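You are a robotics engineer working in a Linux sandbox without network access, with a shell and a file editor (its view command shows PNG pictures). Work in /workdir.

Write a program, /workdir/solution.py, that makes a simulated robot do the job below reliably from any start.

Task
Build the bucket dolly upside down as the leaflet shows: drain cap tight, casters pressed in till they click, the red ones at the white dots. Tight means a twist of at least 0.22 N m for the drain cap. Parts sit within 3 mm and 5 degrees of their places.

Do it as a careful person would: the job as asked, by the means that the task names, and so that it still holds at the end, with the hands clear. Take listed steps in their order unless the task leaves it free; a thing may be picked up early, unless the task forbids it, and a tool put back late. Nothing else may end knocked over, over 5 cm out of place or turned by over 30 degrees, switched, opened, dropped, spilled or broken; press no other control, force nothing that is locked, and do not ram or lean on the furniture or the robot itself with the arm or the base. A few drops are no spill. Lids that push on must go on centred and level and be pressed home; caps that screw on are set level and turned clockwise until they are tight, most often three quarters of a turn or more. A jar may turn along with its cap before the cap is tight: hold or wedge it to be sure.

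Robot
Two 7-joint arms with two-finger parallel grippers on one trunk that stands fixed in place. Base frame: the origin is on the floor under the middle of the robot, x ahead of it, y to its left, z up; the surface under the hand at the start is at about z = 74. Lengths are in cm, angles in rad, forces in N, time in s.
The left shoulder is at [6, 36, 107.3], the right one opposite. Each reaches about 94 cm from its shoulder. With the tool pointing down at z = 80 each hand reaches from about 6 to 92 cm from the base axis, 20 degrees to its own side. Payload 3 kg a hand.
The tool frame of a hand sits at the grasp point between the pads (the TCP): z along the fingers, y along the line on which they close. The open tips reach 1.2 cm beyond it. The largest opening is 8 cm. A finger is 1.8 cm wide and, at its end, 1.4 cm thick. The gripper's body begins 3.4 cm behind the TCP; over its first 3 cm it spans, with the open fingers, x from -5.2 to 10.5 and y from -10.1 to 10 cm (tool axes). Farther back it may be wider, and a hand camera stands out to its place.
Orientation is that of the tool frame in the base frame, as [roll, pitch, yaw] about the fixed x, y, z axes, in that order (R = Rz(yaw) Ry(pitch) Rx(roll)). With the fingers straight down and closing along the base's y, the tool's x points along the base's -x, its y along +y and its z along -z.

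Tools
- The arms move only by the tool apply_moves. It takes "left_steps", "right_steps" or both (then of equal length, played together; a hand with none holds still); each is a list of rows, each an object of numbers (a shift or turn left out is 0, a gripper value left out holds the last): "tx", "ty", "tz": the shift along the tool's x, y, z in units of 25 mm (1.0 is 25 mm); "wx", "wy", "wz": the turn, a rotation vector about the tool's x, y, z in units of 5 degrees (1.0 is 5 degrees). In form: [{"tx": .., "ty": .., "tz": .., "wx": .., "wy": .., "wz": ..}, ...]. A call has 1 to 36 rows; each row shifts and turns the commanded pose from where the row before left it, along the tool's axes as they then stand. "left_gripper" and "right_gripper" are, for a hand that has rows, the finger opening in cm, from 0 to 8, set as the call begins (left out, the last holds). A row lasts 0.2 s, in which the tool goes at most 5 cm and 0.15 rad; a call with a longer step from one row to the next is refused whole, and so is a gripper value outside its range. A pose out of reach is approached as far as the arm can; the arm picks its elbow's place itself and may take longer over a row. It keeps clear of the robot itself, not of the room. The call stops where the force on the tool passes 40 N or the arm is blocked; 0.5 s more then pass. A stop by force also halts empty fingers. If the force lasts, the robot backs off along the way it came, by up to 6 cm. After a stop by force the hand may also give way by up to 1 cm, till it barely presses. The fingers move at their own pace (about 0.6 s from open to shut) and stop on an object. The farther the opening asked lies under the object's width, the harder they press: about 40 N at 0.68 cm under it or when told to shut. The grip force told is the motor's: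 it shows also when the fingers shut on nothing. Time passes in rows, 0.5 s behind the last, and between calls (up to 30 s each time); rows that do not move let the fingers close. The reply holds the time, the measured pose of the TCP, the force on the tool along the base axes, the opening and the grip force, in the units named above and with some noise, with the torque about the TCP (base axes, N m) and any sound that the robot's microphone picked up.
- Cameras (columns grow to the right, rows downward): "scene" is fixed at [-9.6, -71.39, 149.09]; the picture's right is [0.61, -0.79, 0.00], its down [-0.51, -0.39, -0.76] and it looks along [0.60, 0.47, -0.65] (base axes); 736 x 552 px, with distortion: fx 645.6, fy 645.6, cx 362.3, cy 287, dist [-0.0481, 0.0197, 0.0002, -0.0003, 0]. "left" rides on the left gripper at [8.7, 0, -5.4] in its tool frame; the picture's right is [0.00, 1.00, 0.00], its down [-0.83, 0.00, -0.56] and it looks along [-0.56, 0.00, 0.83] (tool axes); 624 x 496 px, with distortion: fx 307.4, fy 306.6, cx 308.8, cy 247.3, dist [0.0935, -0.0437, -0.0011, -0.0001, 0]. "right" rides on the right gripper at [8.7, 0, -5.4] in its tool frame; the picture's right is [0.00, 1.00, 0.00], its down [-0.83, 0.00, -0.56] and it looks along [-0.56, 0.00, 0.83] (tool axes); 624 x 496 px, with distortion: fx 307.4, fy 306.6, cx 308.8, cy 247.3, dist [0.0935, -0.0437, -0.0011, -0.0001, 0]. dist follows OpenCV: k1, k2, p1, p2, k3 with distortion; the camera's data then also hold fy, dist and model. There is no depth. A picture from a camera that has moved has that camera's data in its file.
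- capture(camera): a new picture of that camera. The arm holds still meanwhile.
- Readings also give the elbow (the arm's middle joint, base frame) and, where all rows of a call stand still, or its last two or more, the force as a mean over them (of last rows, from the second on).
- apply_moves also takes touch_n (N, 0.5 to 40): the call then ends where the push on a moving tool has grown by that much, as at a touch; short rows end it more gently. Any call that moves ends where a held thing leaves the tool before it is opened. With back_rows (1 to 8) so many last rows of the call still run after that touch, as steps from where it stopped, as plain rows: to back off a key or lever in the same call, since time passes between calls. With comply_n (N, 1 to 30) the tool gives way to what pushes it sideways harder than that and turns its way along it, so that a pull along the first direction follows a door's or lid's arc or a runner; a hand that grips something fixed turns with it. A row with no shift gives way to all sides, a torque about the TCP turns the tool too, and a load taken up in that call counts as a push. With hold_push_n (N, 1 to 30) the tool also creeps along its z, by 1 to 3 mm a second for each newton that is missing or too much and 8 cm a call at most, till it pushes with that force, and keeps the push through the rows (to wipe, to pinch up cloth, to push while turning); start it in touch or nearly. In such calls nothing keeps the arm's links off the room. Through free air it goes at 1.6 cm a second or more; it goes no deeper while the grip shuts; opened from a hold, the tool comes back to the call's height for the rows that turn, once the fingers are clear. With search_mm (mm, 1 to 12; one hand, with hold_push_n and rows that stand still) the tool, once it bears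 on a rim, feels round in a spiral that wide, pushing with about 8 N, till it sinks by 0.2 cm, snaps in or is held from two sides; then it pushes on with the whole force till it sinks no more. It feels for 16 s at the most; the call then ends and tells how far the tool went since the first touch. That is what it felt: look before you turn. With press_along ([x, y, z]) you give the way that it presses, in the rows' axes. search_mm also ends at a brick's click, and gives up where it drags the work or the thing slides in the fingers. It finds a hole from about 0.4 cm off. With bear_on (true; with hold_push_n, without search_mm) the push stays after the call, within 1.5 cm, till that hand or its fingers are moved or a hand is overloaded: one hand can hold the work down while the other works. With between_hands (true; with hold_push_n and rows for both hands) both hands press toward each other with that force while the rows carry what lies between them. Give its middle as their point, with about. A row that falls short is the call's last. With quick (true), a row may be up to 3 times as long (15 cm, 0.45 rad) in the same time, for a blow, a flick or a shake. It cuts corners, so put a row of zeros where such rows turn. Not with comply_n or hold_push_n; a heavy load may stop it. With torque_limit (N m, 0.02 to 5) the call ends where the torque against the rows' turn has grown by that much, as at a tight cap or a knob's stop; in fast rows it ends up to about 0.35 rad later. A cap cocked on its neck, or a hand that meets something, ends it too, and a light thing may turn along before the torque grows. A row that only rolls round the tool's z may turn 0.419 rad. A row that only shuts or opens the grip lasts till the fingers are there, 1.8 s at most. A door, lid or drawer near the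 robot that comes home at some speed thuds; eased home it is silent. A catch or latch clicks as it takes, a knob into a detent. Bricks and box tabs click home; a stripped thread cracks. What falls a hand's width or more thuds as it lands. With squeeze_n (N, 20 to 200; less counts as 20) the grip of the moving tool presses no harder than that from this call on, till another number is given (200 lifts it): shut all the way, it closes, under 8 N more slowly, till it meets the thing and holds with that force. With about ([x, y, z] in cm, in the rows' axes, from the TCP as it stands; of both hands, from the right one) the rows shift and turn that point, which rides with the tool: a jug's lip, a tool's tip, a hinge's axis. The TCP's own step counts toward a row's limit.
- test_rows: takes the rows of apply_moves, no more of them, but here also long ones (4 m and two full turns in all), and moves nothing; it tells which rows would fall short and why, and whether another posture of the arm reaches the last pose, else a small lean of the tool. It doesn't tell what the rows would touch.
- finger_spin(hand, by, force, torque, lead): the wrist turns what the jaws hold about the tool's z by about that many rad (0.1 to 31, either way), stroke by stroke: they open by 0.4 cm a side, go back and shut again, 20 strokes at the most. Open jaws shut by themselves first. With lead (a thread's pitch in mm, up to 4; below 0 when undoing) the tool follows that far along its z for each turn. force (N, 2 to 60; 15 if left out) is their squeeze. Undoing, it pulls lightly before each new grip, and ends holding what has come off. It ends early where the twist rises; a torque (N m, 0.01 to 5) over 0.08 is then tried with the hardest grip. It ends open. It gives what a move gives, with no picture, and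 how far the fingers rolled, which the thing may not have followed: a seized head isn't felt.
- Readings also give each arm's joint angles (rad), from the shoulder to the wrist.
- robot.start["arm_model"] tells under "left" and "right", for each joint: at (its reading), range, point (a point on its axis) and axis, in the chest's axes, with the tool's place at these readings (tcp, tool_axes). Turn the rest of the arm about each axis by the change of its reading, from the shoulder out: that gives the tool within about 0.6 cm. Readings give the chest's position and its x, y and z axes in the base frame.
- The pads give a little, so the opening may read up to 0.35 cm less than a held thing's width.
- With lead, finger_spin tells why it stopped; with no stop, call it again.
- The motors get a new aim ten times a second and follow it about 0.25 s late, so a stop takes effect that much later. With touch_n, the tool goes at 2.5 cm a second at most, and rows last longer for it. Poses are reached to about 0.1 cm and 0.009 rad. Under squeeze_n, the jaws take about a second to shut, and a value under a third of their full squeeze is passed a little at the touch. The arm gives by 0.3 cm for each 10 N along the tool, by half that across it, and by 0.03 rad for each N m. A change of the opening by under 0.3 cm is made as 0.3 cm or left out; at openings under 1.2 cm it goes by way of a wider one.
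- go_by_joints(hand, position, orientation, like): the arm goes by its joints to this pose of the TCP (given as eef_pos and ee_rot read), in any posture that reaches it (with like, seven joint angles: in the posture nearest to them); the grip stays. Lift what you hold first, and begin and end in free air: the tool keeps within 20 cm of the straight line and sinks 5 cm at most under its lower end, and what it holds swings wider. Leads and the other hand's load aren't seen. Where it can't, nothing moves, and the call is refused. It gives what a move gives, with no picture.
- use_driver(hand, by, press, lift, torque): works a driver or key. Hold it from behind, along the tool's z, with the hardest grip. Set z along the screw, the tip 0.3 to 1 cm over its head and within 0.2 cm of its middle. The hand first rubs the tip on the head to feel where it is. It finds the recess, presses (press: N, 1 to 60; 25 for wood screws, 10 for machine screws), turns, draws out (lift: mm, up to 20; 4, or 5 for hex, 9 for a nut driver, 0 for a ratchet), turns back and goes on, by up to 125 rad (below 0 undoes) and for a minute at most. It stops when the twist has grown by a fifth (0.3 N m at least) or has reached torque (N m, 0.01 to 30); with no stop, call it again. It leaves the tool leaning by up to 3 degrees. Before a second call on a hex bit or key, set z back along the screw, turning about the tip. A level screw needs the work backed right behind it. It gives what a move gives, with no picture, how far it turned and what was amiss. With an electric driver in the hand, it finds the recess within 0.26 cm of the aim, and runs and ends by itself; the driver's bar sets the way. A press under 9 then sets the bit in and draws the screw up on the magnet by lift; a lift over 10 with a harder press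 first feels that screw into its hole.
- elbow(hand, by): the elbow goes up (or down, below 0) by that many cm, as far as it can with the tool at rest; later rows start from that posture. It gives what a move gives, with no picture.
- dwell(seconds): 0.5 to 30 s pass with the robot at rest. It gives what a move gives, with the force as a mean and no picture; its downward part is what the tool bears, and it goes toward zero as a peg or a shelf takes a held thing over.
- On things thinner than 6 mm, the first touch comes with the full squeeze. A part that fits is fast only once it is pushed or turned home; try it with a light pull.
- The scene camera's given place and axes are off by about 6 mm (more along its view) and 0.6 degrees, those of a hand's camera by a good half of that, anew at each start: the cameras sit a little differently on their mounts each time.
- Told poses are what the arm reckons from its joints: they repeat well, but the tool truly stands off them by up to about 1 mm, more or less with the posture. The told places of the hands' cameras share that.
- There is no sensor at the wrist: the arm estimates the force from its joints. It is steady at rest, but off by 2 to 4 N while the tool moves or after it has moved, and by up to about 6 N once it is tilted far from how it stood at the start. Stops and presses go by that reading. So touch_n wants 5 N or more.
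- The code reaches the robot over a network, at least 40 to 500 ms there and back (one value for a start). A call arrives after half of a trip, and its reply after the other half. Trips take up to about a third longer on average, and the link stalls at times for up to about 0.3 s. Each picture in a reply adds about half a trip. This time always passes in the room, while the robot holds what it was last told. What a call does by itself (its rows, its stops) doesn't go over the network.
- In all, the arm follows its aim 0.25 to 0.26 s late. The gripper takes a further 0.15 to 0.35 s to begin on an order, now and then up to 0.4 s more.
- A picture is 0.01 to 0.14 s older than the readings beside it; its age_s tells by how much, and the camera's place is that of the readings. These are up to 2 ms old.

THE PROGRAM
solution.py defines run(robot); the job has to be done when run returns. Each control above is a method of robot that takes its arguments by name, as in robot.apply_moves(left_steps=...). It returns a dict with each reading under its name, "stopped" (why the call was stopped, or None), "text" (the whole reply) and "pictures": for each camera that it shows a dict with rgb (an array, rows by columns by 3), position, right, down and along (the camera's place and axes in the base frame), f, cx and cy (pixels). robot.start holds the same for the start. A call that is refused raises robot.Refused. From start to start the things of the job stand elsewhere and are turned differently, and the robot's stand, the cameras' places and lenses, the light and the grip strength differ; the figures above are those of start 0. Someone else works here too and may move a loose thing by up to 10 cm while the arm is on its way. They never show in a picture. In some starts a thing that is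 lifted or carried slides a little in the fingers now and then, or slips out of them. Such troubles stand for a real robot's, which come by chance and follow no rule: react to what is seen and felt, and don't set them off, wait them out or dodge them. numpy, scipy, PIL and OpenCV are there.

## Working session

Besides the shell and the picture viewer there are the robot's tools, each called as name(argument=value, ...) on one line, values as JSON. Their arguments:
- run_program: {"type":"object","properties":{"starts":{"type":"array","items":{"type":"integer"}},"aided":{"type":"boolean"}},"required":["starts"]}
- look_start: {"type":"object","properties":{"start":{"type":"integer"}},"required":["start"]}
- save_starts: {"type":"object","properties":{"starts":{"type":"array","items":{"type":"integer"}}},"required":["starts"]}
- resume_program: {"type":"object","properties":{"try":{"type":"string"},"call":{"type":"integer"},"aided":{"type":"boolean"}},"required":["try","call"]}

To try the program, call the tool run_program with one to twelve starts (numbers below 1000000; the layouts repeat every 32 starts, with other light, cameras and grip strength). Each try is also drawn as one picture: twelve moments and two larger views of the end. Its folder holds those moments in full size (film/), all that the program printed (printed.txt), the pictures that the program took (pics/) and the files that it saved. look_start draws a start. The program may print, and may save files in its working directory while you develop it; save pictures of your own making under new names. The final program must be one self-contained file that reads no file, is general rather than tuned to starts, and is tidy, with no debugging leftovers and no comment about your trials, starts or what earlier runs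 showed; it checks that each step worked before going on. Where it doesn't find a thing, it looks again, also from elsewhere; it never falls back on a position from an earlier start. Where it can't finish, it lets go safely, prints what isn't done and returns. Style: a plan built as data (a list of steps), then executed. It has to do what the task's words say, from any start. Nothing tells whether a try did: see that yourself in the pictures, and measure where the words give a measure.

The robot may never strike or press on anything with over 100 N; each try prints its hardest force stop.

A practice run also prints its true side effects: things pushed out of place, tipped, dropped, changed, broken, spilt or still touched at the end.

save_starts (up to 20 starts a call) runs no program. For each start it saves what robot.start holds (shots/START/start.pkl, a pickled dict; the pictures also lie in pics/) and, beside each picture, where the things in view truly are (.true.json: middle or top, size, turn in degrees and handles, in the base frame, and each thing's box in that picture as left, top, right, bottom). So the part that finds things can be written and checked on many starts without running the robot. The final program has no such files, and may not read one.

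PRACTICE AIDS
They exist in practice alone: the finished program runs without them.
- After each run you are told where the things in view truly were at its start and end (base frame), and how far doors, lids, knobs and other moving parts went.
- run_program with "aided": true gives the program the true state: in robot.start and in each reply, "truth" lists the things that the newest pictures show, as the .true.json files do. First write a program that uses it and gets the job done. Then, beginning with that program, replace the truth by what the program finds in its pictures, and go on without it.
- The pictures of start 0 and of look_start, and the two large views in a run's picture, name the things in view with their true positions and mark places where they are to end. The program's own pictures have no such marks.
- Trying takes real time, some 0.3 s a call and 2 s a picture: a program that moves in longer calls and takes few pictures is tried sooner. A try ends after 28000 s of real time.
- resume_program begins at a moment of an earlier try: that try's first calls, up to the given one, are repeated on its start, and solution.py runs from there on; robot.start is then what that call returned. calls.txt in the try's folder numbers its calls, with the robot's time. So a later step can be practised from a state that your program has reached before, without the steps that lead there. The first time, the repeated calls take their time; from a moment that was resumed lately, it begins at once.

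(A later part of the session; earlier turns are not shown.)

```bash
cd /workdir; wc -l src/*; cat src/h*
```

```text
   224 src/a_geometry.py
   110 src/b_models.py
   258 src/c_vision.py
   337 src/d_search.py
   144 src/e_robot.py
   327 src/f_planning.py
   300 src/g_cell.py
   533 src/h_skills.py
  2233 total


# ------------------------------------------------------------------ taking and setting down

ENTRY = 3.4  # a thing comes in this far over its berth
SQUEEZES = {K_STRAINER: 25}
# A thing that comes down to this height over its seat has found its way in.
ENTERED = {K_STRAINER: 0.9, K_SLEEVE: 1.1, K_CAP: 1.2, K_GASKET: 2.8, K_BUMPER: 2.42, K_RED: 1.0, K_GREY: 1.0}
EMPTY = 0.25  # fingers that shut further than this hold nothing
HOPS = np.vstack([0 * Z, 0.16 * around(6), 0.33 * around(9)])  # across the fingers' closing, and along it
LONG_HOPS = np.vstack([HOPS[:7] * (1.3, 1.3, 1), [(x, 0, 0) for x in (0.45, -0.45, 0.7, -0.7)], 0.36 * around(8)[[1, 2, 3, 5, 6, 7]] * (1.3, 1, 1),
                       [(x, y, 0) for x in (0.6, -0.6) for y in (0.2, -0.2)]])  # for a caster, which may have swung
SLID, SWUNG = (0.8, 1e-3, 0.8, 1e-4, 1e-4, 1e-4), (0.3, 1e-3, 0.3, 1e-4, 0.25, 1e-4)  # spreads of a load, in the tool's axes


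def marks(thing):
    """A few points of a thing, by which to judge a view of it."""
    return thing.points[::len(thing.points) // 24]


def way_out(tool):
    """The steepest direction along the pads' faces."""
    return unit(Z - tool[2, 1] * tool[:3, 1])


def yielding(tool):
    """The way in which the arm gives to a push from below, being twice as soft along the tool as across it."""
    return (Z + tool[2, 2] * tool[:3, 2]) / 2


def feel(arm, goal, step, force=7, slack=0.3):
    """Creeps to a pose. A touch ends that if it comes within the slack of the pose, or twice at one place."""
    for _ in range(3):
        before = arm.tool
        if not arm.move(goal, step=step, touch_n=force) or arm.miss(before) < 0.3 or arm.miss(goal) < slack:
            return


def sighted(cell, move):
    """Looks at a thing from over its grasp; tells whether it lies as the move takes it to."""
    arm, thing = move.arm, move.thing
    views = cell.peer(arm, thing.T @ move.grasp, marks(thing), thing, move.wide, 1 + (thing.kind in CASTERS or thing.T[2, 2] < 0.99))
    if thing.berth:
        cell.refit(cell.base, views)
    before = thing.T
    return cell.locate(thing, views) and displacement(thing.kind, before, thing.T) < 0.4


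def take(cell, move):
    arm, thing = move.arm, move.thing
    tool = thing.T @ move.grasp
    depth = Relief([thing], cell.table).lift(tool, TIPS, 1.6, move.wide) + 0.5
    entry = shifted(tool, way_out(tool) * np.clip(depth, 1.5, 4.5))
    cell.travel(arm, entry, move.wide)
    arm.settle(entry, 0.1)
    feel(arm, tool, 0.3, 8)
    if arm.miss(tool) > 0.35:
        arm.failures.append((tool, 3))
        raise Mishap(f"the fingers met something on their way to a {thing.kind.name}")
    arm.settle(tool, 0.12)
    off = (inverse(arm.tool) @ tool)[:3, 3]
    arm.grip(0, SQUEEZES.get(thing.kind, 200))
    if not (-0.45 if move.exact else -0.4 * move.width) < arm.opening - move.width < 0.3:
        arm.failures.append((tool, 1.5))
        arm.grip(move.wide)
        raise Mishap(f"the grasp of a {thing.kind.name} failed")
    cell.things.remove(thing)
    thing.tamped = 0
    arm.load, arm.inside = thing, shifted(inverse(move.grasp), off * (thing.kind not in RINGS, 0, 1))


def lift(arm):
    """Draws the load gently out of its place."""
    way = arm.held[:3, 2] if arm.held[2, 2] > 0.95 else Z
    arm.load.berth = None
    stopped = arm.move(shifted(arm.tool, 3 * way), step=0.4, touch_n=20)
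    if stopped:
        raise Mishap(f"a {arm.load.kind.name} did not come away: {stopped}")


def regard_load(arm, views, in_doubt):
    """Notes where a large load has slid or swung between the fingers; a small one finds its way by touch."""
    kind = arm.load.kind
    spreads, least_gain, least_shift = ((SLID, SWUNG), 0.06, 0.3) if in_doubt else ((SLID,), 0.2, 0.7)
    for spread in () if kind in ROUND else spreads:
        T = refine(kind, arm.held, views, spread, axes=arm.tool[:3, :3]).T
        gain = support(kind.model, T, views, blur=2) - support(kind.model, arm.held, views, blur=2)
        if gain > least_gain and displacement(kind, T, arm.held) > least_shift:
            arm.inside = inverse(arm.tool) @ T


def aim(cell, move, in_doubt):
    """Looks at the berth and the load from over the berth; gives the tool's pose with the load in place."""
    arm, berth = move.arm, move.berth
    wanted = move.goal @ inverse(move.grasp)
    if berth.host:
        views = cell.peer(arm, plumbed(berth.T @ wanted @ inverse(arm.inside)), berth.T[:3, 3] + 3 * Z + 1.7 * around(12))
        regard_load(arm, views, in_doubt)
        cell.refit(berth.host, views)
    return berth.T @ wanted @ inverse(arm.inside)


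def lower(arm, goal, entered):
    """Lowers the load till it is under a height; while it stands on a rim, it hops a little to each side."""
    closing = unit(goal[:3, 1] * (1, 1, 0))
    for hop in (LONG_HOPS if arm.load.kind in CASTERS else HOPS) @ np.array([np.cross(closing, Z), closing, Z]):
        if hop.any():
            top = raised(arm.tool, 0.6)
            arm.move(top, shifted(goal, hop + (top - goal)[2, 3] * Z), step=0.3)
        feel(arm, shifted(goal, hop), 0.15, slack=entered - goal[2, 3])
        if arm.opening < EMPTY:
            raise Mishap(f"a {arm.load.kind.name} slipped out of the fingers")
        if arm.tool[2, 3] < entered:
            return True
    return False


def enter(cell, move):
    """Carries the load to its berth and lowers it till it stands there."""
    arm, kind, berth = move.arm, move.thing.kind, move.berth
    beyond, slack = (0.15, ENTERED[kind]) if berth.host else (0.6, 2.0)
    lift(arm)
    for in_doubt in (False, True):
        goal = aim(cell, move, in_doubt)
        cell.travel(arm, raised(goal, ENTRY))
        arm.settle(raised(goal, ENTRY))
        if lower(arm, raised(goal, -beyond), (berth.T @ move.goal if kind in RINGS else goal)[2, 3] + slack):
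            return
        arm.move(raised(arm.tool, 2), step=0.5)
    arm.failures.append((goal, 3))
    raise Mishap(f"a {kind.name} does not go into its place")


def ease(arm):
    """Takes the push off the tool."""
    for _ in range(4):
        if arm.force[2] < 4:
            break
        arm.move(shifted(arm.tool, 0.04 * arm.force[2] * yielding(arm.tool)), step=0.3)


def clings(arm, thing):
    """Whether a thing that should have fallen is still seen up at the fingers."""
    return refine(thing.kind, thing.T, [arm.look()], (0.3, 0.3, 0.15, 0.05, 0.05, 0.1)).rating > CONFIRMED / 2


def let_go(cell, arm, opening, falls=False):
    thing, thing.T = arm.load, arm.held
    cell.things.append(thing)
    arm.load = None
    arm.grip(opening)
    for _ in range(6):
        if not (falls and clings(arm, thing)):
            break
        arm.move(raised(arm.tool, 0.3), arm.tool, arm.tool)
    arm.move(shifted(arm.tool, 3.5 * way_out(arm.tool)), step=0.8)


def set_down(cell, move):
    """Takes the load to a rest on the way."""
    enter(cell, move)
    ease(move.arm)
    let_go(cell, move.arm, move.wide)
    thing = move.thing
    thing.T = despun(thing.kind, move.berth.T, thing.T)
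    cell.locate(thing, cell.peer(move.arm, move.berth.T @ move.goal, marks(thing), thing))


def draw_out(cell, move):
    """Draws a thing over the table under the shut fingertips; it is looked for anew afterwards."""
    arm, thing = move.arm, move.thing
    tool, way = thing.T @ move.grasp, (move.berth.T - thing.T)[:3, 3]
    cell.travel(arm, raised(tool, ENTRY), 0)
    arm.settle(raised(tool, ENTRY), 0.1)
    feel(arm, raised(tool, -0.4), 0.1, 6, 0.7)
    arm.failures.append((tool, 2))
    cell.lose(thing)
    pressed = raised(arm.tool, -0.2)
    arm.move(pressed, shifted(pressed, way), step=0.25, touch_n=22)
    arm.move(raised(arm.tool, ENTRY), step=0.5)


def make_safe(cell):
    """Empties the hands: a load goes onto the nearest free place, and one that is gone is noted as lost."""
    if any(arm.load for arm in cell.arms):
        cell.call("dwell", seconds=1.5)
    for arm in cell.arms:
        if arm.load and arm.opening < EMPTY:
            arm.load.T, arm.load.berth = arm.held, None
            cell.lost.append(arm.load)
            arm.load = None
        elif arm.load and arm.load.berth:
            ease(arm)
            let_go(cell, arm, arm.opening + 1.3)
        elif arm.load:
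            put_away(cell, arm)


def put_away(cell, arm):
    relief, opening = Relief(cell.things, cell.table), arm.opening
    reach = apply(pose(R=arm.tool[:3, :3]) @ arm.inside, arm.load.kind.model.points)
    drop = max(-reach[:, 2].min(), relief.lift(pose(R=arm.tool[:3, :3]), TIPS, 0.2, opening + 1.3) - cell.table + 0.2)
    tools = np.array([pose(spot + drop * Z, R @ arm.tool[:3, :3]) for spot in cell.free_spots(relief, np.zeros(3), 0) for R in spins(8)])
    widths = np.full(len(tools), opening)
    costs = stance_costs(arm, tools, widths, widths + 1.3, relief, 3.0) + 0.03 * np.linalg.norm((tools - arm.tool)[:, :3, 3], axis=1)
    goal = tools[costs.argmin()]
    try:
        cell.travel(arm, raised(goal, ENTRY))
    except Mishap:
        goal = raised(arm.tool, goal[2, 3] - arm.tool[2, 3])
    feel(arm, raised(goal, -1), 0.2)
    let_go(cell, arm, opening + 1.3)


# ------------------------------------------------------------------ mounting

TAMPING = {K_GASKET: 3.5, K_BUMPER: 3.8}  # the opening at which the fingertips meet a ring's wall
TIGHT = 0.22  # N m


def on_seat(thing, seat):
    """Whether a thing stands in a seat or hangs around it, so that it only has to go down."""
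    off, upright = (1.3, 0.7) if thing.kind in RINGS else (0.45, 0.96)
    return np.linalg.norm((thing.T - seat.T)[:2, 3]) < off and thing.T[2, 2] > upright


def seated(cell, arm, thing, seat):
    """Looks whether a thing lies level in its seat, in doubt from more sides; notes where it is."""
    kind = thing.kind
    thing.berth = Berth(inverse(cell.base.T) @ stood(thing.T, seat.T[:3, 3]), cell.base)
    thing.T = thing.berth.T
    views = cell.peer(arm, plumbed(raised(arm.tool, -3)), marks(thing), thing)
    for more, least in ((0, CONFIRMED), (2, DOUBTFUL)):
        views += cell.circle(thing.middle, 18, more, thing, [arm]) if more else []
        cell.refit(cell.base, views)
        others = screens(cell.others(thing), thing.middle)
        found = max((refine(kind, raised(thing.T, height), views, (0.3, 0.3, 0.4, 0.15, 0.15, 0.2), others) for height in (0, 1.4)),
                    key=lambda found: found.rating)
        if found.rating > least and np.linalg.norm(found.middle - thing.middle) < 0.4 and found.T[2, 2] > 0.99:
            return True
    thing.T, thing.berth = despun(kind, found.T, thing.T), None
    if found.rating < CONFIRMED:
        cell.lose(thing)
    return False


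def tamp(cell, thing, seat):
    """Presses a thing that hangs in its seat down with the fingertips, one on its high side; tells whether it is home."""
    tools = poking(seat.T[:3, 3] + (thing.kind.model.points[:, 2].max() + 0.15) * Z)
    relief, openings = Relief(cell.others(thing), cell.table), np.full(len(tools), TAMPING.get(thing.kind, 0))
    costs = np.array([stance_costs(arm, tools, openings, openings, relief, 3.0) + 0.02 * arm.miss(seat.T) for arm in cell.arms])
    costs -= 3 * (tools[:, :3, 1] @ unit(thing.T[:3, 2] * (1, 1, 0))) ** 2
    side, best = np.unravel_index(costs.argmin(), costs.shape)
    arm, goal = cell.arms[side], tools[best]
    if costs.min() == np.inf:
        raise Mishap(f"there is no way to press the {thing.kind.name} down")
    thing.tamped += 1
    cell.travel(arm, raised(goal, ENTRY + 0.5), openings[0])
    arm.settle(raised(goal, ENTRY + 0.5))
    feel(arm, raised(goal, -0.5), 0.15, 22, 0.7)
    arm.move(raised(arm.tool, ENTRY), step=0.8)
    arm.failures.append((goal, 2))
    return seated(cell, arm, thing, seat)


def drop_in(cell, move):
    """Mounts a thing that only has to lie in or around its seat."""
    arm, thing = move.arm, move.thing
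    enter(cell, move)
    arm.move(raised(arm.tool, 0.1))
    if thing.kind in RINGS:
        let_go(cell, arm, max(1.25, move.width + 0.45), falls=True)
    else:
        let_go(cell, arm, move.wide)
    return seated(cell, arm, thing, move.berth)


def free_turn(arm, way):
    """How far the wrist can roll the tool about its z, this way round, in rad."""
    angles = np.arange(1, 60) * 0.1
    strains = arm.strain(np.array([arm.tool @ pose(R=R) for R in turn(way * angles[:, None] * Z)]))
    return 0.1 * np.argmax(np.r_[strains, np.inf] > arm.strain(arm.tool) + 1)


def run_down(arm):
    """One stroke clockwise; tells whether a rising torque ended it."""
    rows = [{"wz": 1.0}] * min(36, int(np.degrees(free_turn(arm, 1) - 0.5) / 5))
    return bool(arm.play(rows, hold_push_n=20, torque_limit=0.35))


def tighten(arm):
    """Turns on in small steps under a firm push; tells whether the twist came up to well over what is asked."""
    for _ in range(4):
        if arm.force[2] < 21:
            arm.move(raised(arm.tool, -0.04 * (25 - arm.force[2])), step=0.3)
    torques = [arm.torque]
    while len(torques) < 8 and torques[-1] - min(torques) < TIGHT + 0.26:
        arm.play([{"wz": 0.3}, {}])
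        torques.append(arm.torque)
    arm.play([{"wz": -0.2}, {}])
    return max(torques[-2:]) - arm.torque > TIGHT + 0.11


def regrip(arm, opening):
    """Takes the cap anew, with the wrist wound back."""
    ease(arm)
    here = arm.tool
    arm.grip(opening)
    back = min(free_turn(arm, -1), 3.7)
    arm.play([{"wz": -np.degrees(back) / 5 / 10}] * 10 + [{}] * 2)
    arm.settle(pose(here[:3, 3], here[:3, :3] @ turn(-back * Z)), 0.1)
    arm.grip(0)


def screw_on(cell, move):
    """Sets the cap on and turns it till it is tight; the push on it keeps the base from turning along."""
    arm, thing = move.arm, move.thing
    if not thing.berth:
        enter(cell, move)
    thing.berth = Berth(inverse(cell.base.T) @ arm.held, cell.base)
    tight = False
    for _ in range(12):
        if free_turn(arm, 1) < 2.0:
            regrip(arm, move.wide)
        tight = run_down(arm) and tighten(arm)
        if tight:
            break
    ease(arm)
    let_go(cell, arm, move.wide)
    return seated(cell, arm, thing, move.berth) and tight


def swivel(cell, arm, seat):
    """Turns a caster about its stem into the yaw of its seat, the way round that the arm has room for."""
    foot, off = np.r_[seat.T[:2, 3], arm.held[2, 3] + 0.15], seat.T[:3, :3].T @ arm.held[:3, 0]
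    relief, openings, ways = Relief(cell.things, cell.table), np.full(24, arm.opening), []
    for angle in np.arctan2(off[1], off[0]) % (2 * np.pi) - np.array([0, 2 * np.pi]):
        way = np.array([pose(foot, R @ seat.T[:3, :3]) for R in turn(np.linspace(angle, 0, 24)[:, None] * Z)]) @ inverse(arm.inside)
        cost = stance_costs(arm, way, openings, openings, relief).clip(0, 20).mean() + 0.5 * abs(angle)
        ways.append((cost, way[::-1][::max(1, int(2 / (abs(angle) + 0.1)))][::-1]))
    arm.move(*min(ways, key=lambda way: way[0])[1], step=1.0, touch_n=15)
    feel(arm, seat.T @ inverse(arm.inside), 0.1)


def press_in(cell, move):
    """Sets a caster in, turns it as the leaflet shows and presses it till it clicks."""
    arm, thing, seat, clicks = move.arm, move.thing, move.berth, cell.clicks
    if thing.berth:
        swivel(cell, arm, seat)
    else:
        enter(cell, move)
    thing.berth = Berth(inverse(cell.base.T) @ stood(arm.held, seat.T[:3, 3] + 0.25 * Z), cell.base)
    if not move.straight or angle_between(arm.held[:3, 0] * (1, 1, 0), seat.T[:3, 0]) > 0.2:
        ease(arm)
        let_go(cell, arm, move.wide)
        return False
    for step in (0.05,) * 9 + (0.25,):
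        if cell.clicks > clicks or arm.move(shifted(arm.tool, -5 * step * yielding(arm.tool)), step=step):
            break
    ease(arm)
    let_go(cell, arm, move.wide)
    if cell.clicks == clicks:
        arm.failures.append((thing.T @ move.grasp, np.inf))
        raise Mishap(f"a {thing.kind.name} did not click")
    thing.berth = seat
    return True


# ------------------------------------------------------------------ the job

@dataclass
class Step:
    task: str
    kind: Kind
    seat: np.ndarray  # in the base's frame
    mount: object  # given the cell and a move whose thing is in the hand, it tells whether that is home


TRAILING = turn(-np.pi / 2 * Z)  # the way the leaflet shows the casters turned
PLAN = [
    Step("strainer into the drain", K_STRAINER, pose(3.95 * Z), drop_in),
    Step("gasket over the drain", K_GASKET, pose(PLATE * Z), drop_in),
    Step("drain cap screwed tight", K_CAP, pose(4.25 * Z), screw_on),
    *(Step(f"bumper over socket {k + 1}", K_BUMPER, pose(SOCKETS[k] + PLATE * Z), drop_in) for k in range(5)),
    *(Step(f"sleeve into socket {k + 1}", K_SLEEVE, pose(SOCKETS[k] + 3.95 * Z), drop_in) for k in range(5)),
    *(Step(f"red caster into socket {k + 1}", K_RED, pose(SOCKETS[k] + 4.55 * Z, TRAILING), press_in) for k in BRAKED),
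    *(Step(f"grey caster into socket {k + 1}", K_GREY, pose(SOCKETS[k] + 4.55 * Z, TRAILING), press_in)
      for k in range(5) if k not in BRAKED),
]
TRIES = 18  # moves and mishaps that one step may take


def get_bearings(cell):
    """Finds the base, tunes the cameras on it and finds everything else."""
    views = cell.survey()
    cell.things, cell.base = [], cell.find_floor(K_BASE, views)
    if not cell.base:
        raise Mishap("the base is not to be seen")
    cell.things = [thing for thing in (cell.base, cell.find_leaflet(views)) if thing]
    for arm in cell.arms:
        for distance in (30, 22):
            views += cell.circle(cell.base.T[:3, 3] + PLATE * Z, distance, 3, cell.base, [arm], 9)
        own = [view for view in views if view.hand == arm.side and view.shows(cell.base.points).mean() > 0.4]
        poses = [refine(K_BASE, cell.base.T, [view], (0.5, 0.5, 0.01, 1e-4, 1e-4, 0.02)).T for view in own]
        cell.base.T, arm.correction = calibrate(BASE, poses, own, arm.correction)
        for view in views:
            if view.hand == arm.side:
                view.correct(arm.correction)
        if min(support(BASE, cell.base.T, [view]) for view in own) < CONFIRMED:
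            raise Mishap("the base did not stay where it was")
        arm.offset = arm.offset @ finger_offset(own)
    cell.things = [thing for thing in (cell.base, cell.find_leaflet(views)) if thing]
    for kind in (K_CASTER_RACK, K_SLEEVE_RACK):
        cell.things += filter(None, [cell.find_floor(kind, views[:8])])
    if len(cell.things) < 4:
        raise Mishap("a rack or the leaflet is not to be seen")
    for kind in STOCK:
        cell.take_stock(kind, views[:8] + views[8::3], False)
    cell.seek()
    cell.note_span()
    return True


def cheapest(moves):
    return min((move for move in moves if move.cost < np.inf), key=lambda move: move.cost, default=None)


def move_aside(cell, thing):
    return cheapest([Planner(cell, thing).roundabout(next_seat(cell, thing.kind), 10)])


def is_slotted(cell, thing):
    """Whether a thing stands in a hole of the base or a rack."""
    return thing.berth or thing.T[2, 2] > 0.95 and thing.T[2, 3] < floor_heights(thing.T[None, :3, 3], cell.things, cell.table)[0] - 0.5


def choose(cell, kind, seat):
    """The next move toward getting a thing of this kind into a seat; whatever lies on the seat comes first."""
    things = [thing for thing in cell.loose if np.linalg.norm((thing.middle - seat.T[:3, 3])[:2]) < 5 and thing.middle[2] > cell.table + PLATE]
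    if any(thing.kind is not kind for thing in things):
        return cheapest(filter(None, (move_aside(cell, thing) for thing in things))) or cheapest([Planner(cell, things[0]).dragging()])
    planners = [Planner(cell, thing) for thing in things or cell.loose if thing.kind is kind]
    move = cheapest(planner.direct(seat) for planner in planners)
    if not move or move.cost > HANDLING * (1 + (kind in CASTERS)) and not move.thing.berth:
        move = cheapest(planner.roundabout(seat, 10 * bool(planner.thing.berth)) for planner in planners)
    for thing in [] if move else [planner.thing for planner in planners]:
        near = sorted((other for other in cell.loose if other is not thing), key=lambda other: np.linalg.norm(other.middle - thing.middle))
        near = [other for other in near if np.linalg.norm([thing.middle, seat.T[:3, 3]] - other.middle, axis=1).min() < 14]
        if not move and near and Planner(cell, thing, ignored=near).roundabout(seat).cost < np.inf:
            move = next(filter(None, (move_aside(cell, other) for other in near)), None)
    return move or cheapest(planner.dragging() for planner in planners if not is_slotted(cell, planner.thing))


def next_seat(cell, kind):
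    done = sum(thing.home and thing.kind is kind for thing in cell.things)
    return Berth([step.seat for step in PLAN if step.kind is kind][done], cell.base)


def lay_out(cell):
    """Moves a thing that the mounted parts would shut in to a free place; tells whether there is none such."""
    if cell.lost:
        cell.seek()
    foreseen = [Thing(step.kind, cell.base.T @ step.seat) for step in PLAN]
    for thing in cell.loose:
        earlier = foreseen[:max(i for i, step in enumerate(PLAN) if step.kind is thing.kind)]
        now = Planner(cell, thing)
        later = Planner(cell, thing, [other for other in earlier if other.kind is not thing.kind or thing.kind is K_GREY])
        if later.take.min() > now.take.min() + HANDLING:
            move = now.roundabout(next_seat(cell, thing.kind), 6)
            if move.cost < np.inf:
                if sighted(cell, move):
                    take(cell, move)
                    set_down(cell, move)
                return False
    return True


def carry_out(cell, step):
    """Makes one move toward the end of a step; tells whether that is reached."""
    if cell.lost or not any(thing.kind is step.kind for thing in cell.loose):
        cell.seek()
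    things, seat = [thing for thing in cell.loose if thing.kind is step.kind], Berth(step.seat, cell.base)
    if not things:
        raise Mishap(f"no {step.kind.name} is to be seen")
    for thing in things:
        if on_seat(thing, seat):
            thing.berth = Berth(inverse(cell.base.T) @ thing.T, cell.base)
            if thing.kind in ROUND and (thing.tamped < 3 or not choose(cell, step.kind, seat)):
                thing.home = tamp(cell, thing, seat)
                return thing.home
    move = choose(cell, step.kind, seat)
    if not move:
        cell.lose(things[0])
        raise Mishap(f"there is no way to take a {step.kind.name}")
    if not sighted(cell, move):
        return False
    if not move.width:
        draw_out(cell, move)
        return False
    take(cell, move)
    if move.berth is not seat:
        set_down(cell, move)
        return False
    move.thing.home = step.mount(cell, move)
    return move.thing.home


def persist(cell, tries, action, *arguments):
    """Repeats an action, with empty hands each time, till it tells of success; tells whether it did."""
    for _ in range(tries):
        try:
            make_safe(cell)
            if action(cell, *arguments):
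                return True
        except Mishap as mishap:
            print(f"Mishap: {mishap}.")
    return False


def withdraw(cell):
    for arm in cell.arms:
        cell.park(arm)
    return True


def run(robot):
    cell, undone = Cell(robot), list(PLAN)
    if persist(cell, 3, get_bearings):
        persist(cell, TRIES, lay_out)
        while undone and persist(cell, TRIES, carry_out, undone[0]):
            undone.pop(0)
    persist(cell, 3, withdraw)
    print("Not done: " + "; ".join(step.task for step in undone) if undone else "The dolly is built.")
```

```bash
cd /workdir; cat src/g* src/e*
```

```text
# ------------------------------------------------------------------ the work place

TABLE = 74.0
STOCK = {K_BUMPER: 5, K_GASKET: 1, K_CAP: 1, K_RED: 2, K_SLEEVE: 5, K_STRAINER: 1, K_GREY: 3}  # the plainest first
SIGHT = pose(CAMERA, turn(-CAMERA_LEAN * Y) @ turn(np.pi / 2 * Z))  # the camera in the tool's frame
STATIONS = {"left": ((42, 45), (66, 42), (66, 12), (42, 15)), "right": ((42, -20), (66, -20), (66, -52), (42, -52))}
SURVEY_HEIGHT = 37
PARKED, ALOFT = np.array([56, 60, 110]), np.array([55, 32, 114])
PLAIN_JOINTS = [0, 0.25, 0, 1.75, 0, 1.15, 0]
FAR = 12  # a way across that is longer than this is gone well over the table
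ELBOW_ROOM = 52  # the table reaches well beyond this to each side of the base
CONFIRMED = 0.36  # the least rating of a thing seen from close by


def despun(kind, T, before):
    """A pose of a round thing, turned about its axis to lie nearest to an earlier one."""
    return pose(T[:3, 3], aligning(before[:3, 2], T[:3, 2]) @ before[:3, :3]) if kind in ROUND else T


def displacement(kind, a, b):
    return float(np.linalg.norm(apply(a, kind.model.points) - apply(b, kind.model.points), axis=1).max())


def plumbed(tool):
    """A tool pose without its lean, if that is so much that the camera would see little of the table."""
    return tool if tool[2, 2] < -0.92 else pose(tool[:3, 3], aligning(tool[:3, 2], -Z) @ tool[:3, :3])


def surroundings(point, reach):
    return [(max(low, middle - reach), min(high, middle + reach)) for middle, (low, high) in zip(point, AREA)]


class Cell:
    """The robot, what it knows of the table, and how it gets about and looks."""

    def __init__(self, robot):
        self.robot, self.readings, self.table = robot, robot.start, TABLE
        self.arms = [Arm(self, "left"), Arm(self, "right")]
        self.things, self.base = [], None
        self.lost = []  # things as they were last seen
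        self.surveys = self.clicks = 0
        self.span = None  # the spans of x and y that are known to be table

    def call(self, name, **arguments):
        try:
            self.readings = {**self.readings, **getattr(self.robot, name)(**arguments)}
        except self.robot.Refused as refusal:
            raise Mishap(f"{name} was refused: {refusal}")
        self.clicks += any(sound in self.readings["text"].partition("heard")[2] for sound in ("snap", "click"))
        return self.readings

    @property
    def loose(self):
        return [thing for thing in self.things if thing.kind in STOCK and not thing.home]

    def others(self, thing):
        return [other for other in self.things if other is not thing]

    def missing(self, kind):
        there = self.things + [arm.load for arm in self.arms if arm.load]
        return STOCK.get(kind, 1) - sum(thing.kind is kind for thing in there)

    def note_span(self):
        front = min(thing.points[:, 0].min() for thing in self.things if thing.kind in FLOORS)
        across = np.r_[[thing.middle[1] for thing in self.things], self.base.middle[1] + np.array([-ELBOW_ROOM, ELBOW_ROOM])]
        self.span = (max(front + 1.5, 42), 85), (across.min(), across.max())

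    def free_spots(self, relief, away, apart):
        """Well spread places on the bare table, the handiest on each side."""
        spots = lattice(self.span, 2.5, self.table).reshape(-1, 3)
        disc = np.vstack([around(24) * radius for radius in (0, 1.5, 3, 4)])
        bare = relief.lifts(np.array([pose(spot) for spot in spots]), disc)[:, 3] < 0.01
        kept = []
        for spot in sorted(spots[bare & (np.linalg.norm(spots - away, axis=1) > apart)], key=lambda s: abs(s[1]) + 0.3 * s[0]):
            if sum(other[1] * spot[1] > 0 for other in kept) < 5 and all(np.linalg.norm(spot - other) > 9 for other in kept):
                kept.append(spot)
        return kept

    # -------------------------------------------------------------- getting about

    def clearance(self, arm, tools, opening, floor=0.0):
        """How far these tool poses have to rise for the hand and its load to be well clear, and over a floor."""
        relief = Relief(self.things, self.table)
        parts = [BODY, LINKS, TIPS] + ([apply(arm.inside, arm.load.kind.model.points)] if arm.load else [])
        lifts = np.max([relief.lifts(tools, points, opening)[:, 3] for points in parts], 0) + 1.2
        lowest = (tools[:, 2, :3] @ np.vstack([points[:, :3] for points in parts]).T).min(1) + tools[:, 2, 3]
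        return np.maximum(lifts, self.table + floor - lowest)

    def travel(self, arm, goal, opening=None):
        """Goes up, across and down to a pose, no higher than is needed; the other arm makes way."""
        for other in self.arms:
            if other is not arm:
                self.park(other)
        self.go(arm, goal, opening)

    def park(self, arm):
        goal = pose(PARKED * (1, arm.sign, 1), DOWN)
        if arm.miss(goal) > 3:
            self.go(arm, goal)

    def unwind(self, arm):
        """Brings an arm back into its plain posture, high over its own side of the table."""
        aloft = ALOFT * (1, arm.sign, 1)
        arm.move(raised(arm.tool, max(0, self.table + 18 - arm.tool[2, 3])))
        inward = (aloft - arm.tool[:3, 3]) * (1, 1, 0)
        arm.move(shifted(arm.tool, unit(inward) * min(20, np.linalg.norm(inward)) + (aloft[2] - arm.tool[2, 3]) * Z))
        self.call("go_by_joints", hand=arm.side, position=aloft.tolist(), orientation=[np.pi, 0, np.pi], like=PLAIN_JOINTS)

    def go(self, arm, goal, opening=None):
        for attempt in range(3):
            if attempt == 2 or arm.wound and (attempt or np.linalg.norm((goal - arm.tool)[:2, 3]) > FAR):
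                self.unwind(arm)
            start = arm.tool
            way = np.array([start] + arm.sweep(start, goal, 2.0))
            far = np.linalg.norm((goal - start)[:2, 3]) > FAR
            level = (way[:, 2, 3] + self.clearance(arm, way, max(arm.opening, opening or 0), 7.0 * far)).max()
            first, last = (raised(T, max(0, level - T[2, 3])) for T in (start, goal))
            rise, descent = [first, first] if level > start[2, 3] else [], [last, goal] if level > goal[2, 3] else []
            stopped = arm.move(*rise, *arm.sweep(first, last), *descent, goal, opening=opening)
            if stopped:
                raise Mishap(f"the {arm.side} hand was stopped on its way: {stopped}")
            there = arm.miss(goal) < 0.8 and np.linalg.norm(arm.tool[:3, :3] - goal[:3, :3]) < 0.08
            if there and not (far and arm.wound and attempt == 0):
                return
        arm.failures.append((goal, np.inf))
        raise Mishap(f"the {arm.side} hand does not reach {goal[:3, 3].round()}")

    # -------------------------------------------------------------- looking

    def outlooks(self, arm, tools, points, subject, opening):
        """Tool poses raised clear of everything, and how well the camera would show the points from each."""
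        tools = raised(tools, self.clearance(arm, tools, opening).clip(0))
        cameras = tools @ SIGHT
        eyes = np.repeat(cameras[:, None, :3, 3], len(points), 1)
        p = (points - eyes) @ cameras[:, :3, :3]
        shown = (np.abs(p[..., 0]) < 0.9 * p[..., 2]) & (np.abs(p[..., 1]) < 0.7 * p[..., 2])
        in_hand = [(finger_model(opening, 0.3), pose())] + ([(arm.load.kind.model, arm.inside)] if arm.load else [])
        for model, T in in_hand:
            shown &= ~model.hides(apply(inverse(T) @ SIGHT, p.reshape(-1, 3)), apply(inverse(T), CAMERA)).reshape(shown.shape)
        for model, T in screens(self.others(subject), points.mean(0)):
            flat = apply(inverse(T), np.tile(points, (len(tools), 1)))
            shown &= ~model.hides(flat, apply(inverse(T), eyes.reshape(-1, 3))).reshape(shown.shape)
        sights = eyes[:, 0] - points.mean(0)
        merits = (shown.mean(1) + 0.05) ** 2 * unit(sights)[:, 2].clip(0, 0.8) * 16 / np.linalg.norm(sights, axis=1).clip(16)
        merits *= unit(p.mean(1))[:, 2].clip(0, 0.95)
        return tools, merits / (1 + arm.strain(tools) + arm.charges(tools))

    def peer(self, arm, tool, points, subject=None, opening=None, count=1):
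        """Views of some points from close over a tool pose, with the hand turned as it is there."""
        fingers = arm.opening if opening is None else opening
        offsets = np.array([side + height * Z for side in np.vstack([0 * Z, 4 * around(8), 8 * around(8)]) for height in (6, 10)])
        tools, merits = self.outlooks(arm, np.array([shifted(tool, offset) for offset in offsets]), points, subject, fingers)
        merits, views = merits * (1 - 0.012 * np.linalg.norm(offsets[:, :2], axis=1)), []
        for _ in range(count):
            chosen = tools[merits.argmax()]
            self.travel(arm, chosen, opening)
            views.append(arm.look())
            merits = merits * (0.1 + np.linalg.norm((tools - chosen)[:, :3, 3] @ tool[:3, :2] * (0.3, 1), axis=1).clip(0, 10))
        return views

    def circle(self, point, distance, count, subject=None, arms=None, size=2.0):
        """Views of a place from several sides, with the arm that has the best of them."""
        turns = np.concatenate([spins(12) @ turn(lean * Y) @ DOWN for lean in (0.25, 0, -0.3)])
        tools = np.array([pose(point - R @ apply(SIGHT, distance * Z), R) for R in turns])
        points, choices = point + np.vstack([0 * Z, size * around(8)]), []
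        for arm in arms or [arm for arm in self.arms if arm.load] or self.arms:
            raised_tools, merits = self.outlooks(arm, tools, points, subject, arm.opening if arm.load else 8)
            picks, worth = [], 0
            for _ in range(count):
                picks.append(raised_tools[merits.argmax()])
                worth += merits.max()
                merits = merits * np.linalg.norm(turns[:, :2, 1] - picks[-1][:2, 1], axis=1).clip(0, 1.5)
            choices.append((worth * (1.15 if arm.miss(pose(point)) < 35 else 1), arm, picks))
        _, arm, picks = max(choices, key=lambda choice: choice[0])
        picks.sort(key=lambda T: arm.posture(T)[2])
        if abs(arm.posture(picks[0])[2] - arm.posture(arm.tool)[2]) > abs(arm.posture(picks[-1])[2] - arm.posture(arm.tool)[2]):
            picks.reverse()
        return self.views_from(arm, picks)

    def views_from(self, arm, tools):
        """A view from each tool pose, or from as near to it as the arm reaches."""
        views = []
        for tool in tools:
            tries = np.array([shifted(tool, back * unit((arm.shoulder - tool[:3, 3]) * (1, 1, 0))) for back in range(0, 16, 3)])
            for reached in tries[arm.strain(tries) < 2.5][:1]:
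                self.travel(arm, reached, None if arm.load else 8)
                views.append(arm.look())
        return views

    def survey(self):
        """Views of the whole table, from other places each time."""
        shift, yaw = (((0, 0), 0), ((4, 7), 0.6), ((4, -7), -0.6))[self.surveys % 3]
        self.surveys += 1
        R = turn(yaw * Z) @ turn(0.25 * Y) @ DOWN
        return [view for arm in self.arms for view in self.views_from(arm, [
            pose(np.r_[np.add(station, shift), self.table + SURVEY_HEIGHT] - R @ CAMERA, R) for station in STATIONS[arm.side]])]

    # -------------------------------------------------------------- keeping track of things

    def find_floor(self, kind, views):
        """The base or a rack, wherever it is; None if these views do not show it."""
        known = [thing for thing in self.things if thing.kind is not kind and not thing.berth]
        others, found = [thing.solid for thing in known], []
        for spot in colour_spots(kind, views, [self.table + kind.anchor[2]], [t for t in known if t.kind in FLOORS], 1 + 2 * (kind is not K_BASE)):
            T = search(kind, spot, views, [self.table], kind.usual, others).T
            if kind is K_BASE:
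                poses = [min((T @ pose(R=R) for R in spins(5)), key=lambda T: greenness(apply(T, DOTS), views))]
            else:
                poses = [T @ pose(shift * X, R) for shift in (-5, 0, 5) for R in spins(2)]
            found += [rated(kind, fit(kind.model, raised(T, self.table - T[2, 3]), views, SEATED, (5, 3, 2), others), views, others) for T in poses]
        return max((thing for thing in found if thing.rating > DOUBTFUL), key=lambda thing: thing.rating, default=None)

    def find_leaflet(self, views):
        views = [view for view in views if abs(view.eye[1]) < 30]
        area = ((self.base.T[0, 3] + 22, self.base.T[0, 3] + 46), (-30, 30))
        poses = shape_spots(K_LEAFLET, views, K_LEAFLET.usual, lambda p: np.full(len(p), self.table), 5, area, 1.3)
        found = [rated(K_LEAFLET, fit(LEAFLET, T, views, SEATED, (8, 5, 3, 2)), views) for T in poses]
        return max((thing for thing in found if thing.rating > DOUBTFUL), key=lambda thing: thing.rating, default=None)

    def refit(self, floor, views):
        """Follows the base or a rack, which may have been pushed along, with all that is set into it."""
        others = [thing.solid for thing in self.things if thing is not floor and thing.kind is not K_LEAFLET]
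        others = [(model, T) for model, T in others if np.linalg.norm((T - floor.T)[:2, 3]) < 28]
        others += [(arm.load.kind.model, arm.held) for arm in self.arms if arm.load]
        T = raised(floor.T, self.table - floor.T[2, 3])
        found = rated(floor.kind, fit(floor.kind.model, T, views, SEATED, (10, 6, 4, 3, 2, 1.5), others), views, others)
        if found.rating < SURE:
            found = refine(floor.kind, T, views, (0.8, 0.8, 0.01, 1e-4, 1e-4, 0.1), others)
        if found.rating < CONFIRMED:
            found = self.find_floor(floor.kind, self.circle(floor.middle, 36, 4, floor, size=12))
        if not found:
            raise Mishap(f"the {floor.kind.name} is not to be seen")
        floor.T = found.T
        for thing in self.things:
            if thing.berth:
                thing.T = thing.berth.T

    def locate(self, thing, views):
        """Follows a loose thing in close views; tells whether it is still about where it was."""
        kind, others = thing.kind, screens(self.others(thing), thing.middle)
        level = thing.berth and kind not in RINGS or kind not in CASTERS and thing.T[2, 2] > 0.99
        spread = (0.4, 0.4, 0.1, 1e-4, 1e-4, 0.2) if level else (0.35, 0.35, 0.25, 0.08, 0.08, 0.12)
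        found = refine(kind, thing.T, views, spread, others)
        if not thing.berth:
            found = rested(found, views, self.others(thing), self.table)
        if found.rating < CONFIRMED:
            self.lose(thing)
            return False
        thing.T, thing.rating = despun(kind, found.T, thing.T), found.rating
        if thing.berth:
            thing.berth = Berth(inverse(self.base.T) @ thing.T, self.base)
        return True

    def lose(self, thing):
        self.things = self.others(thing)
        self.lost.append(thing)

    def examine(self, thing):
        """A doubtful find as it turns out from close by, or None."""
        kind = thing.kind
        self.things.append(thing)
        try:
            views = self.circle(thing.middle, 20, 3, thing)
        finally:
            self.things.remove(thing)
        spot = apply(thing.T, kind.anchor)
        fits = [rested(refine(kind, thing.T, views, NEARBY, screens(self.things, spot)), views, self.things, self.table),
                *fits_at(kind, spot, views, self.things, self.table, kind.upset),
                *(fit_in_hole(kind, hole, views, self.things) for hole in holes(kind, self.things)
                  if np.linalg.norm(hole[:2, 3] - spot[:2]) < 3)]
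        found = max(fits, key=lambda found: found.rating)
        return found if found.rating > CONFIRMED and not any(found.clashes(other) for other in self.things) else None

    def take_stock(self, kind, views, upset, area=AREA):
        """Adds the things of a kind that these views show and that are still missing."""
        if self.missing(kind):
            for thing in find_all(kind, views, self.things, self.table, self.missing(kind) + 2, upset, area):
                if self.missing(kind) and not any(thing.clashes(other) for other in self.things):
                    thing = thing if thing.rating > SURE and kind not in CASTERS else self.examine(thing)
                    self.things += [thing] if thing else []

    def seek(self):
        """Looks for missing things: around where they were last seen, then all over the table."""
        while self.lost:
            thing = self.lost.pop()
            if self.missing(thing.kind):
                place = thing.middle * (1, 1, 0) + self.table * Z
                self.take_stock(thing.kind, self.circle(place, 32, 3, size=8), True, surroundings(place, 17))
        for _ in range(2):
            if any(self.missing(kind) for kind in STOCK):
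                views = self.survey()
                for kind in STOCK:
                    self.take_stock(kind, views, False)
                    self.take_stock(kind, views, True)


def greenness(points, views):
    return np.mean(np.concatenate([sample(view.stuff("green"), view.pixels(points[view.shows(points)])) for view in views] + [[1]]))


# ------------------------------------------------------------------ the arms

class Mishap(Exception):
    """Something did not go as planned."""


class Arm:
    """One arm with its gripper and camera."""

    def __init__(self, cell, side):
        self.cell, self.side = cell, side
        self.sign = 1 if side == "left" else -1
        self.shoulder = np.array([6, 36 * self.sign, 107.3])
        self.correction, self.offset = pose(), pose()  # how the camera and the fingers stand off their told places
        self.neutral = None
        self.failures = []  # tool poses at which something went wrong, with the cost of trying them again
        self.load, self.inside = None, None  # the thing in the hand, and its pose in the tool's frame

    def read(self, name):
        return self.cell.readings[f"{self.side}_{name}"]

    @property
    def told(self):
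        return pose(self.read("eef_pos"), Rotation.from_euler("xyz", self.read("ee_rot")).as_matrix())

    @property
    def tool(self):
        return self.told @ self.offset

    @property
    def wound(self):
        """Whether the upper arm has drifted round, toward the ends of its joints."""
        _, pitch, twist = self.read("joint angles")[:3]
        return abs(twist) > 1.5 and abs(pitch) > 0.45

    @property
    def opening(self):
        return float(self.read("gripper_width"))

    @property
    def force(self):
        return np.array(self.read("ft_force"), float)

    @property
    def torque(self):
        """What holds against a clockwise turn about the vertical."""
        return float(self.read("moment")[2])

    @property
    def held(self):
        """The pose of the load."""
        return self.tool @ self.inside

    def posture(self, T):
        """With the elbow up: the shoulder's distance from the wrist, the wrist's bend, the tool's roll
        and the room to the other arm's column."""
        along, reach = T[..., :3, 2], T[..., :3, 3] - self.shoulder
        forearm = unit(reach * (1, 1, 0))
        for _ in range(4):
            out = unit(forearm - np.sum(forearm * along, -1, keepdims=True) * along)
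            wrist = reach - 20.7 * along - 8.8 * out
            stretch = np.linalg.norm(wrist, axis=-1)
            corner = np.arccos(np.clip((stretch ** 2 + 39.27 ** 2 - 32.66 ** 2) / (2 * stretch * 39.27), -1, 1))
            slope = (np.arcsin(wrist[..., 2] / stretch) - corner - 0.211)[..., None]
            forearm = unit(wrist * (1, 1, 0)) * np.cos(slope) + np.sin(slope) * Z
        bend = np.arccos(np.sum(forearm * along, -1)) * np.sign(np.sum(out * unit(reach * (1, 1, 0)), -1) + 2 * out[..., 2] + 0.5)
        roll = self.sign * np.arctan2(-np.sum(out * T[..., :3, 1], -1), -np.sum(out * T[..., :3, 0], -1))
        column = self.shoulder * (0, -2, 0)
        room = np.min([np.linalg.norm((point - column)[..., :2], axis=-1) for point in (wrist, reach - 20.7 * along)], 0)
        return stretch, bend, np.where(roll > 2.356, roll - 2 * np.pi, roll), room

    def strain(self, tools):
        """A cost for each tool pose that grows toward the ends of the arm's reach."""
        stretch, bend, roll, room = self.posture(tools)
        slack = np.min([(71.7 - stretch) / 3, (stretch - 23.5) / 4, (bend - 0.25) / 0.3, (2.9 - bend) / 0.3,
                        (roll + 3.5) / 0.4, (1.93 - roll) / 0.4, (room - 25) / 5], 0)
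        return np.where(slack > 0, 3 * (1 - slack).clip(0) ** 3 + 0.002 * stretch + 0.01 * np.abs(roll), np.inf)

    def charges(self, tools):
        """A cost for each tool pose that is over or near one at which something went wrong."""
        costs = np.zeros(len(tools))
        for failed, charge in self.failures:
            costs[(np.linalg.norm((tools - failed)[:, :3, 3] * (1, 1, 0.4), axis=1) < 2.5)
                  & (np.linalg.norm((tools - failed)[:, :3, :3], axis=(1, 2)) < 0.5)] += charge
        return costs

    def sweep(self, start, goal, step=4.5):
        """Poses on a straight way from one to another, rolling the way round that the wrist allows."""
        leans = [turn_vector(aligning(-Z, T[:3, 2])) for T in (start, goal)]
        yaws = [turn_vector(turn(-lean) @ T[:3, :3] @ DOWN)[2] for lean, T in zip(leans, (start, goal))]
        rolled = self.sign * (self.posture(goal)[2] - self.posture(start)[2])
        spin = yaws[1] - yaws[0]
        spin -= 2 * np.pi * np.round((spin - rolled) / (2 * np.pi))
        shift = goal[:3, 3] - start[:3, 3]
        count = int(max(1, np.ceil(np.linalg.norm(shift) / step), np.ceil((abs(spin) + np.linalg.norm(leans[1] - leans[0])) / 0.135)))
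        return [pose(start[:3, 3] + f * shift, turn(leans[0] + f * (leans[1] - leans[0])) @ turn((yaws[0] + f * spin) * Z) @ DOWN)
                for f in np.arange(1, count + 1) / count]

    def rows(self, path, step):
        """The rows that lead in straight lines through the poses of a path."""
        rows, here = [], self.told
        for goal in np.array(path) @ inverse(self.offset):
            shift, spin = goal[:3, 3] - here[:3, 3], turn_vector(here[:3, :3].T @ goal[:3, :3])
            count = int(max(1, np.ceil(np.linalg.norm(shift) / step), np.ceil(np.linalg.norm(spin) / min(0.14, 0.1 * step))))
            for i in range(count):
                local = (here[:3, :3] @ turn(spin * i / count)).T @ shift / count
                values = np.r_[local / 2.5, np.degrees(spin / count) / 5]
                rows.append(dict(zip(("tx", "ty", "tz", "wx", "wy", "wz"), map(float, values))))
            here = goal
        return rows

    def play(self, rows, opening=None, **options):
        """Plays rows; tells why they were stopped, if they were."""
        if opening is not None:
            options[f"{self.side}_gripper"] = float(np.clip(opening, 0, 8))
        for i in range(0, len(rows), 36):
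            if self.cell.call("apply_moves", **{f"{self.side}_steps": rows[i:i + 36]}, **options)["stopped"]:
                break
        return self.cell.readings["stopped"]

    def move(self, *path, step=4.5, **options):
        return self.play(self.rows(path, step), **options)

    def miss(self, goal):
        return float(np.linalg.norm(self.tool[:3, 3] - goal[:3, 3]))

    def settle(self, goal, within=0.06):
        """Creeps up on a pose close by."""
        for _ in range(4):
            off = (goal - self.tool)[:3, 3]
            if np.linalg.norm(off * (1, 1, 0.4)) < within:
                break
            self.move(shifted(goal, -0.35 * off), step=1.0)

    def grip(self, opening, squeeze=200):
        self.play([{}], opening, squeeze_n=squeeze)

    def look(self):
        picture = self.cell.call("capture", camera=self.side)["pictures"][self.side]
        view = View(picture, self.side, self.tool, self.opening, self.correction, self.cell.table, self.neutral)
        self.neutral = view.neutral
        return view
```

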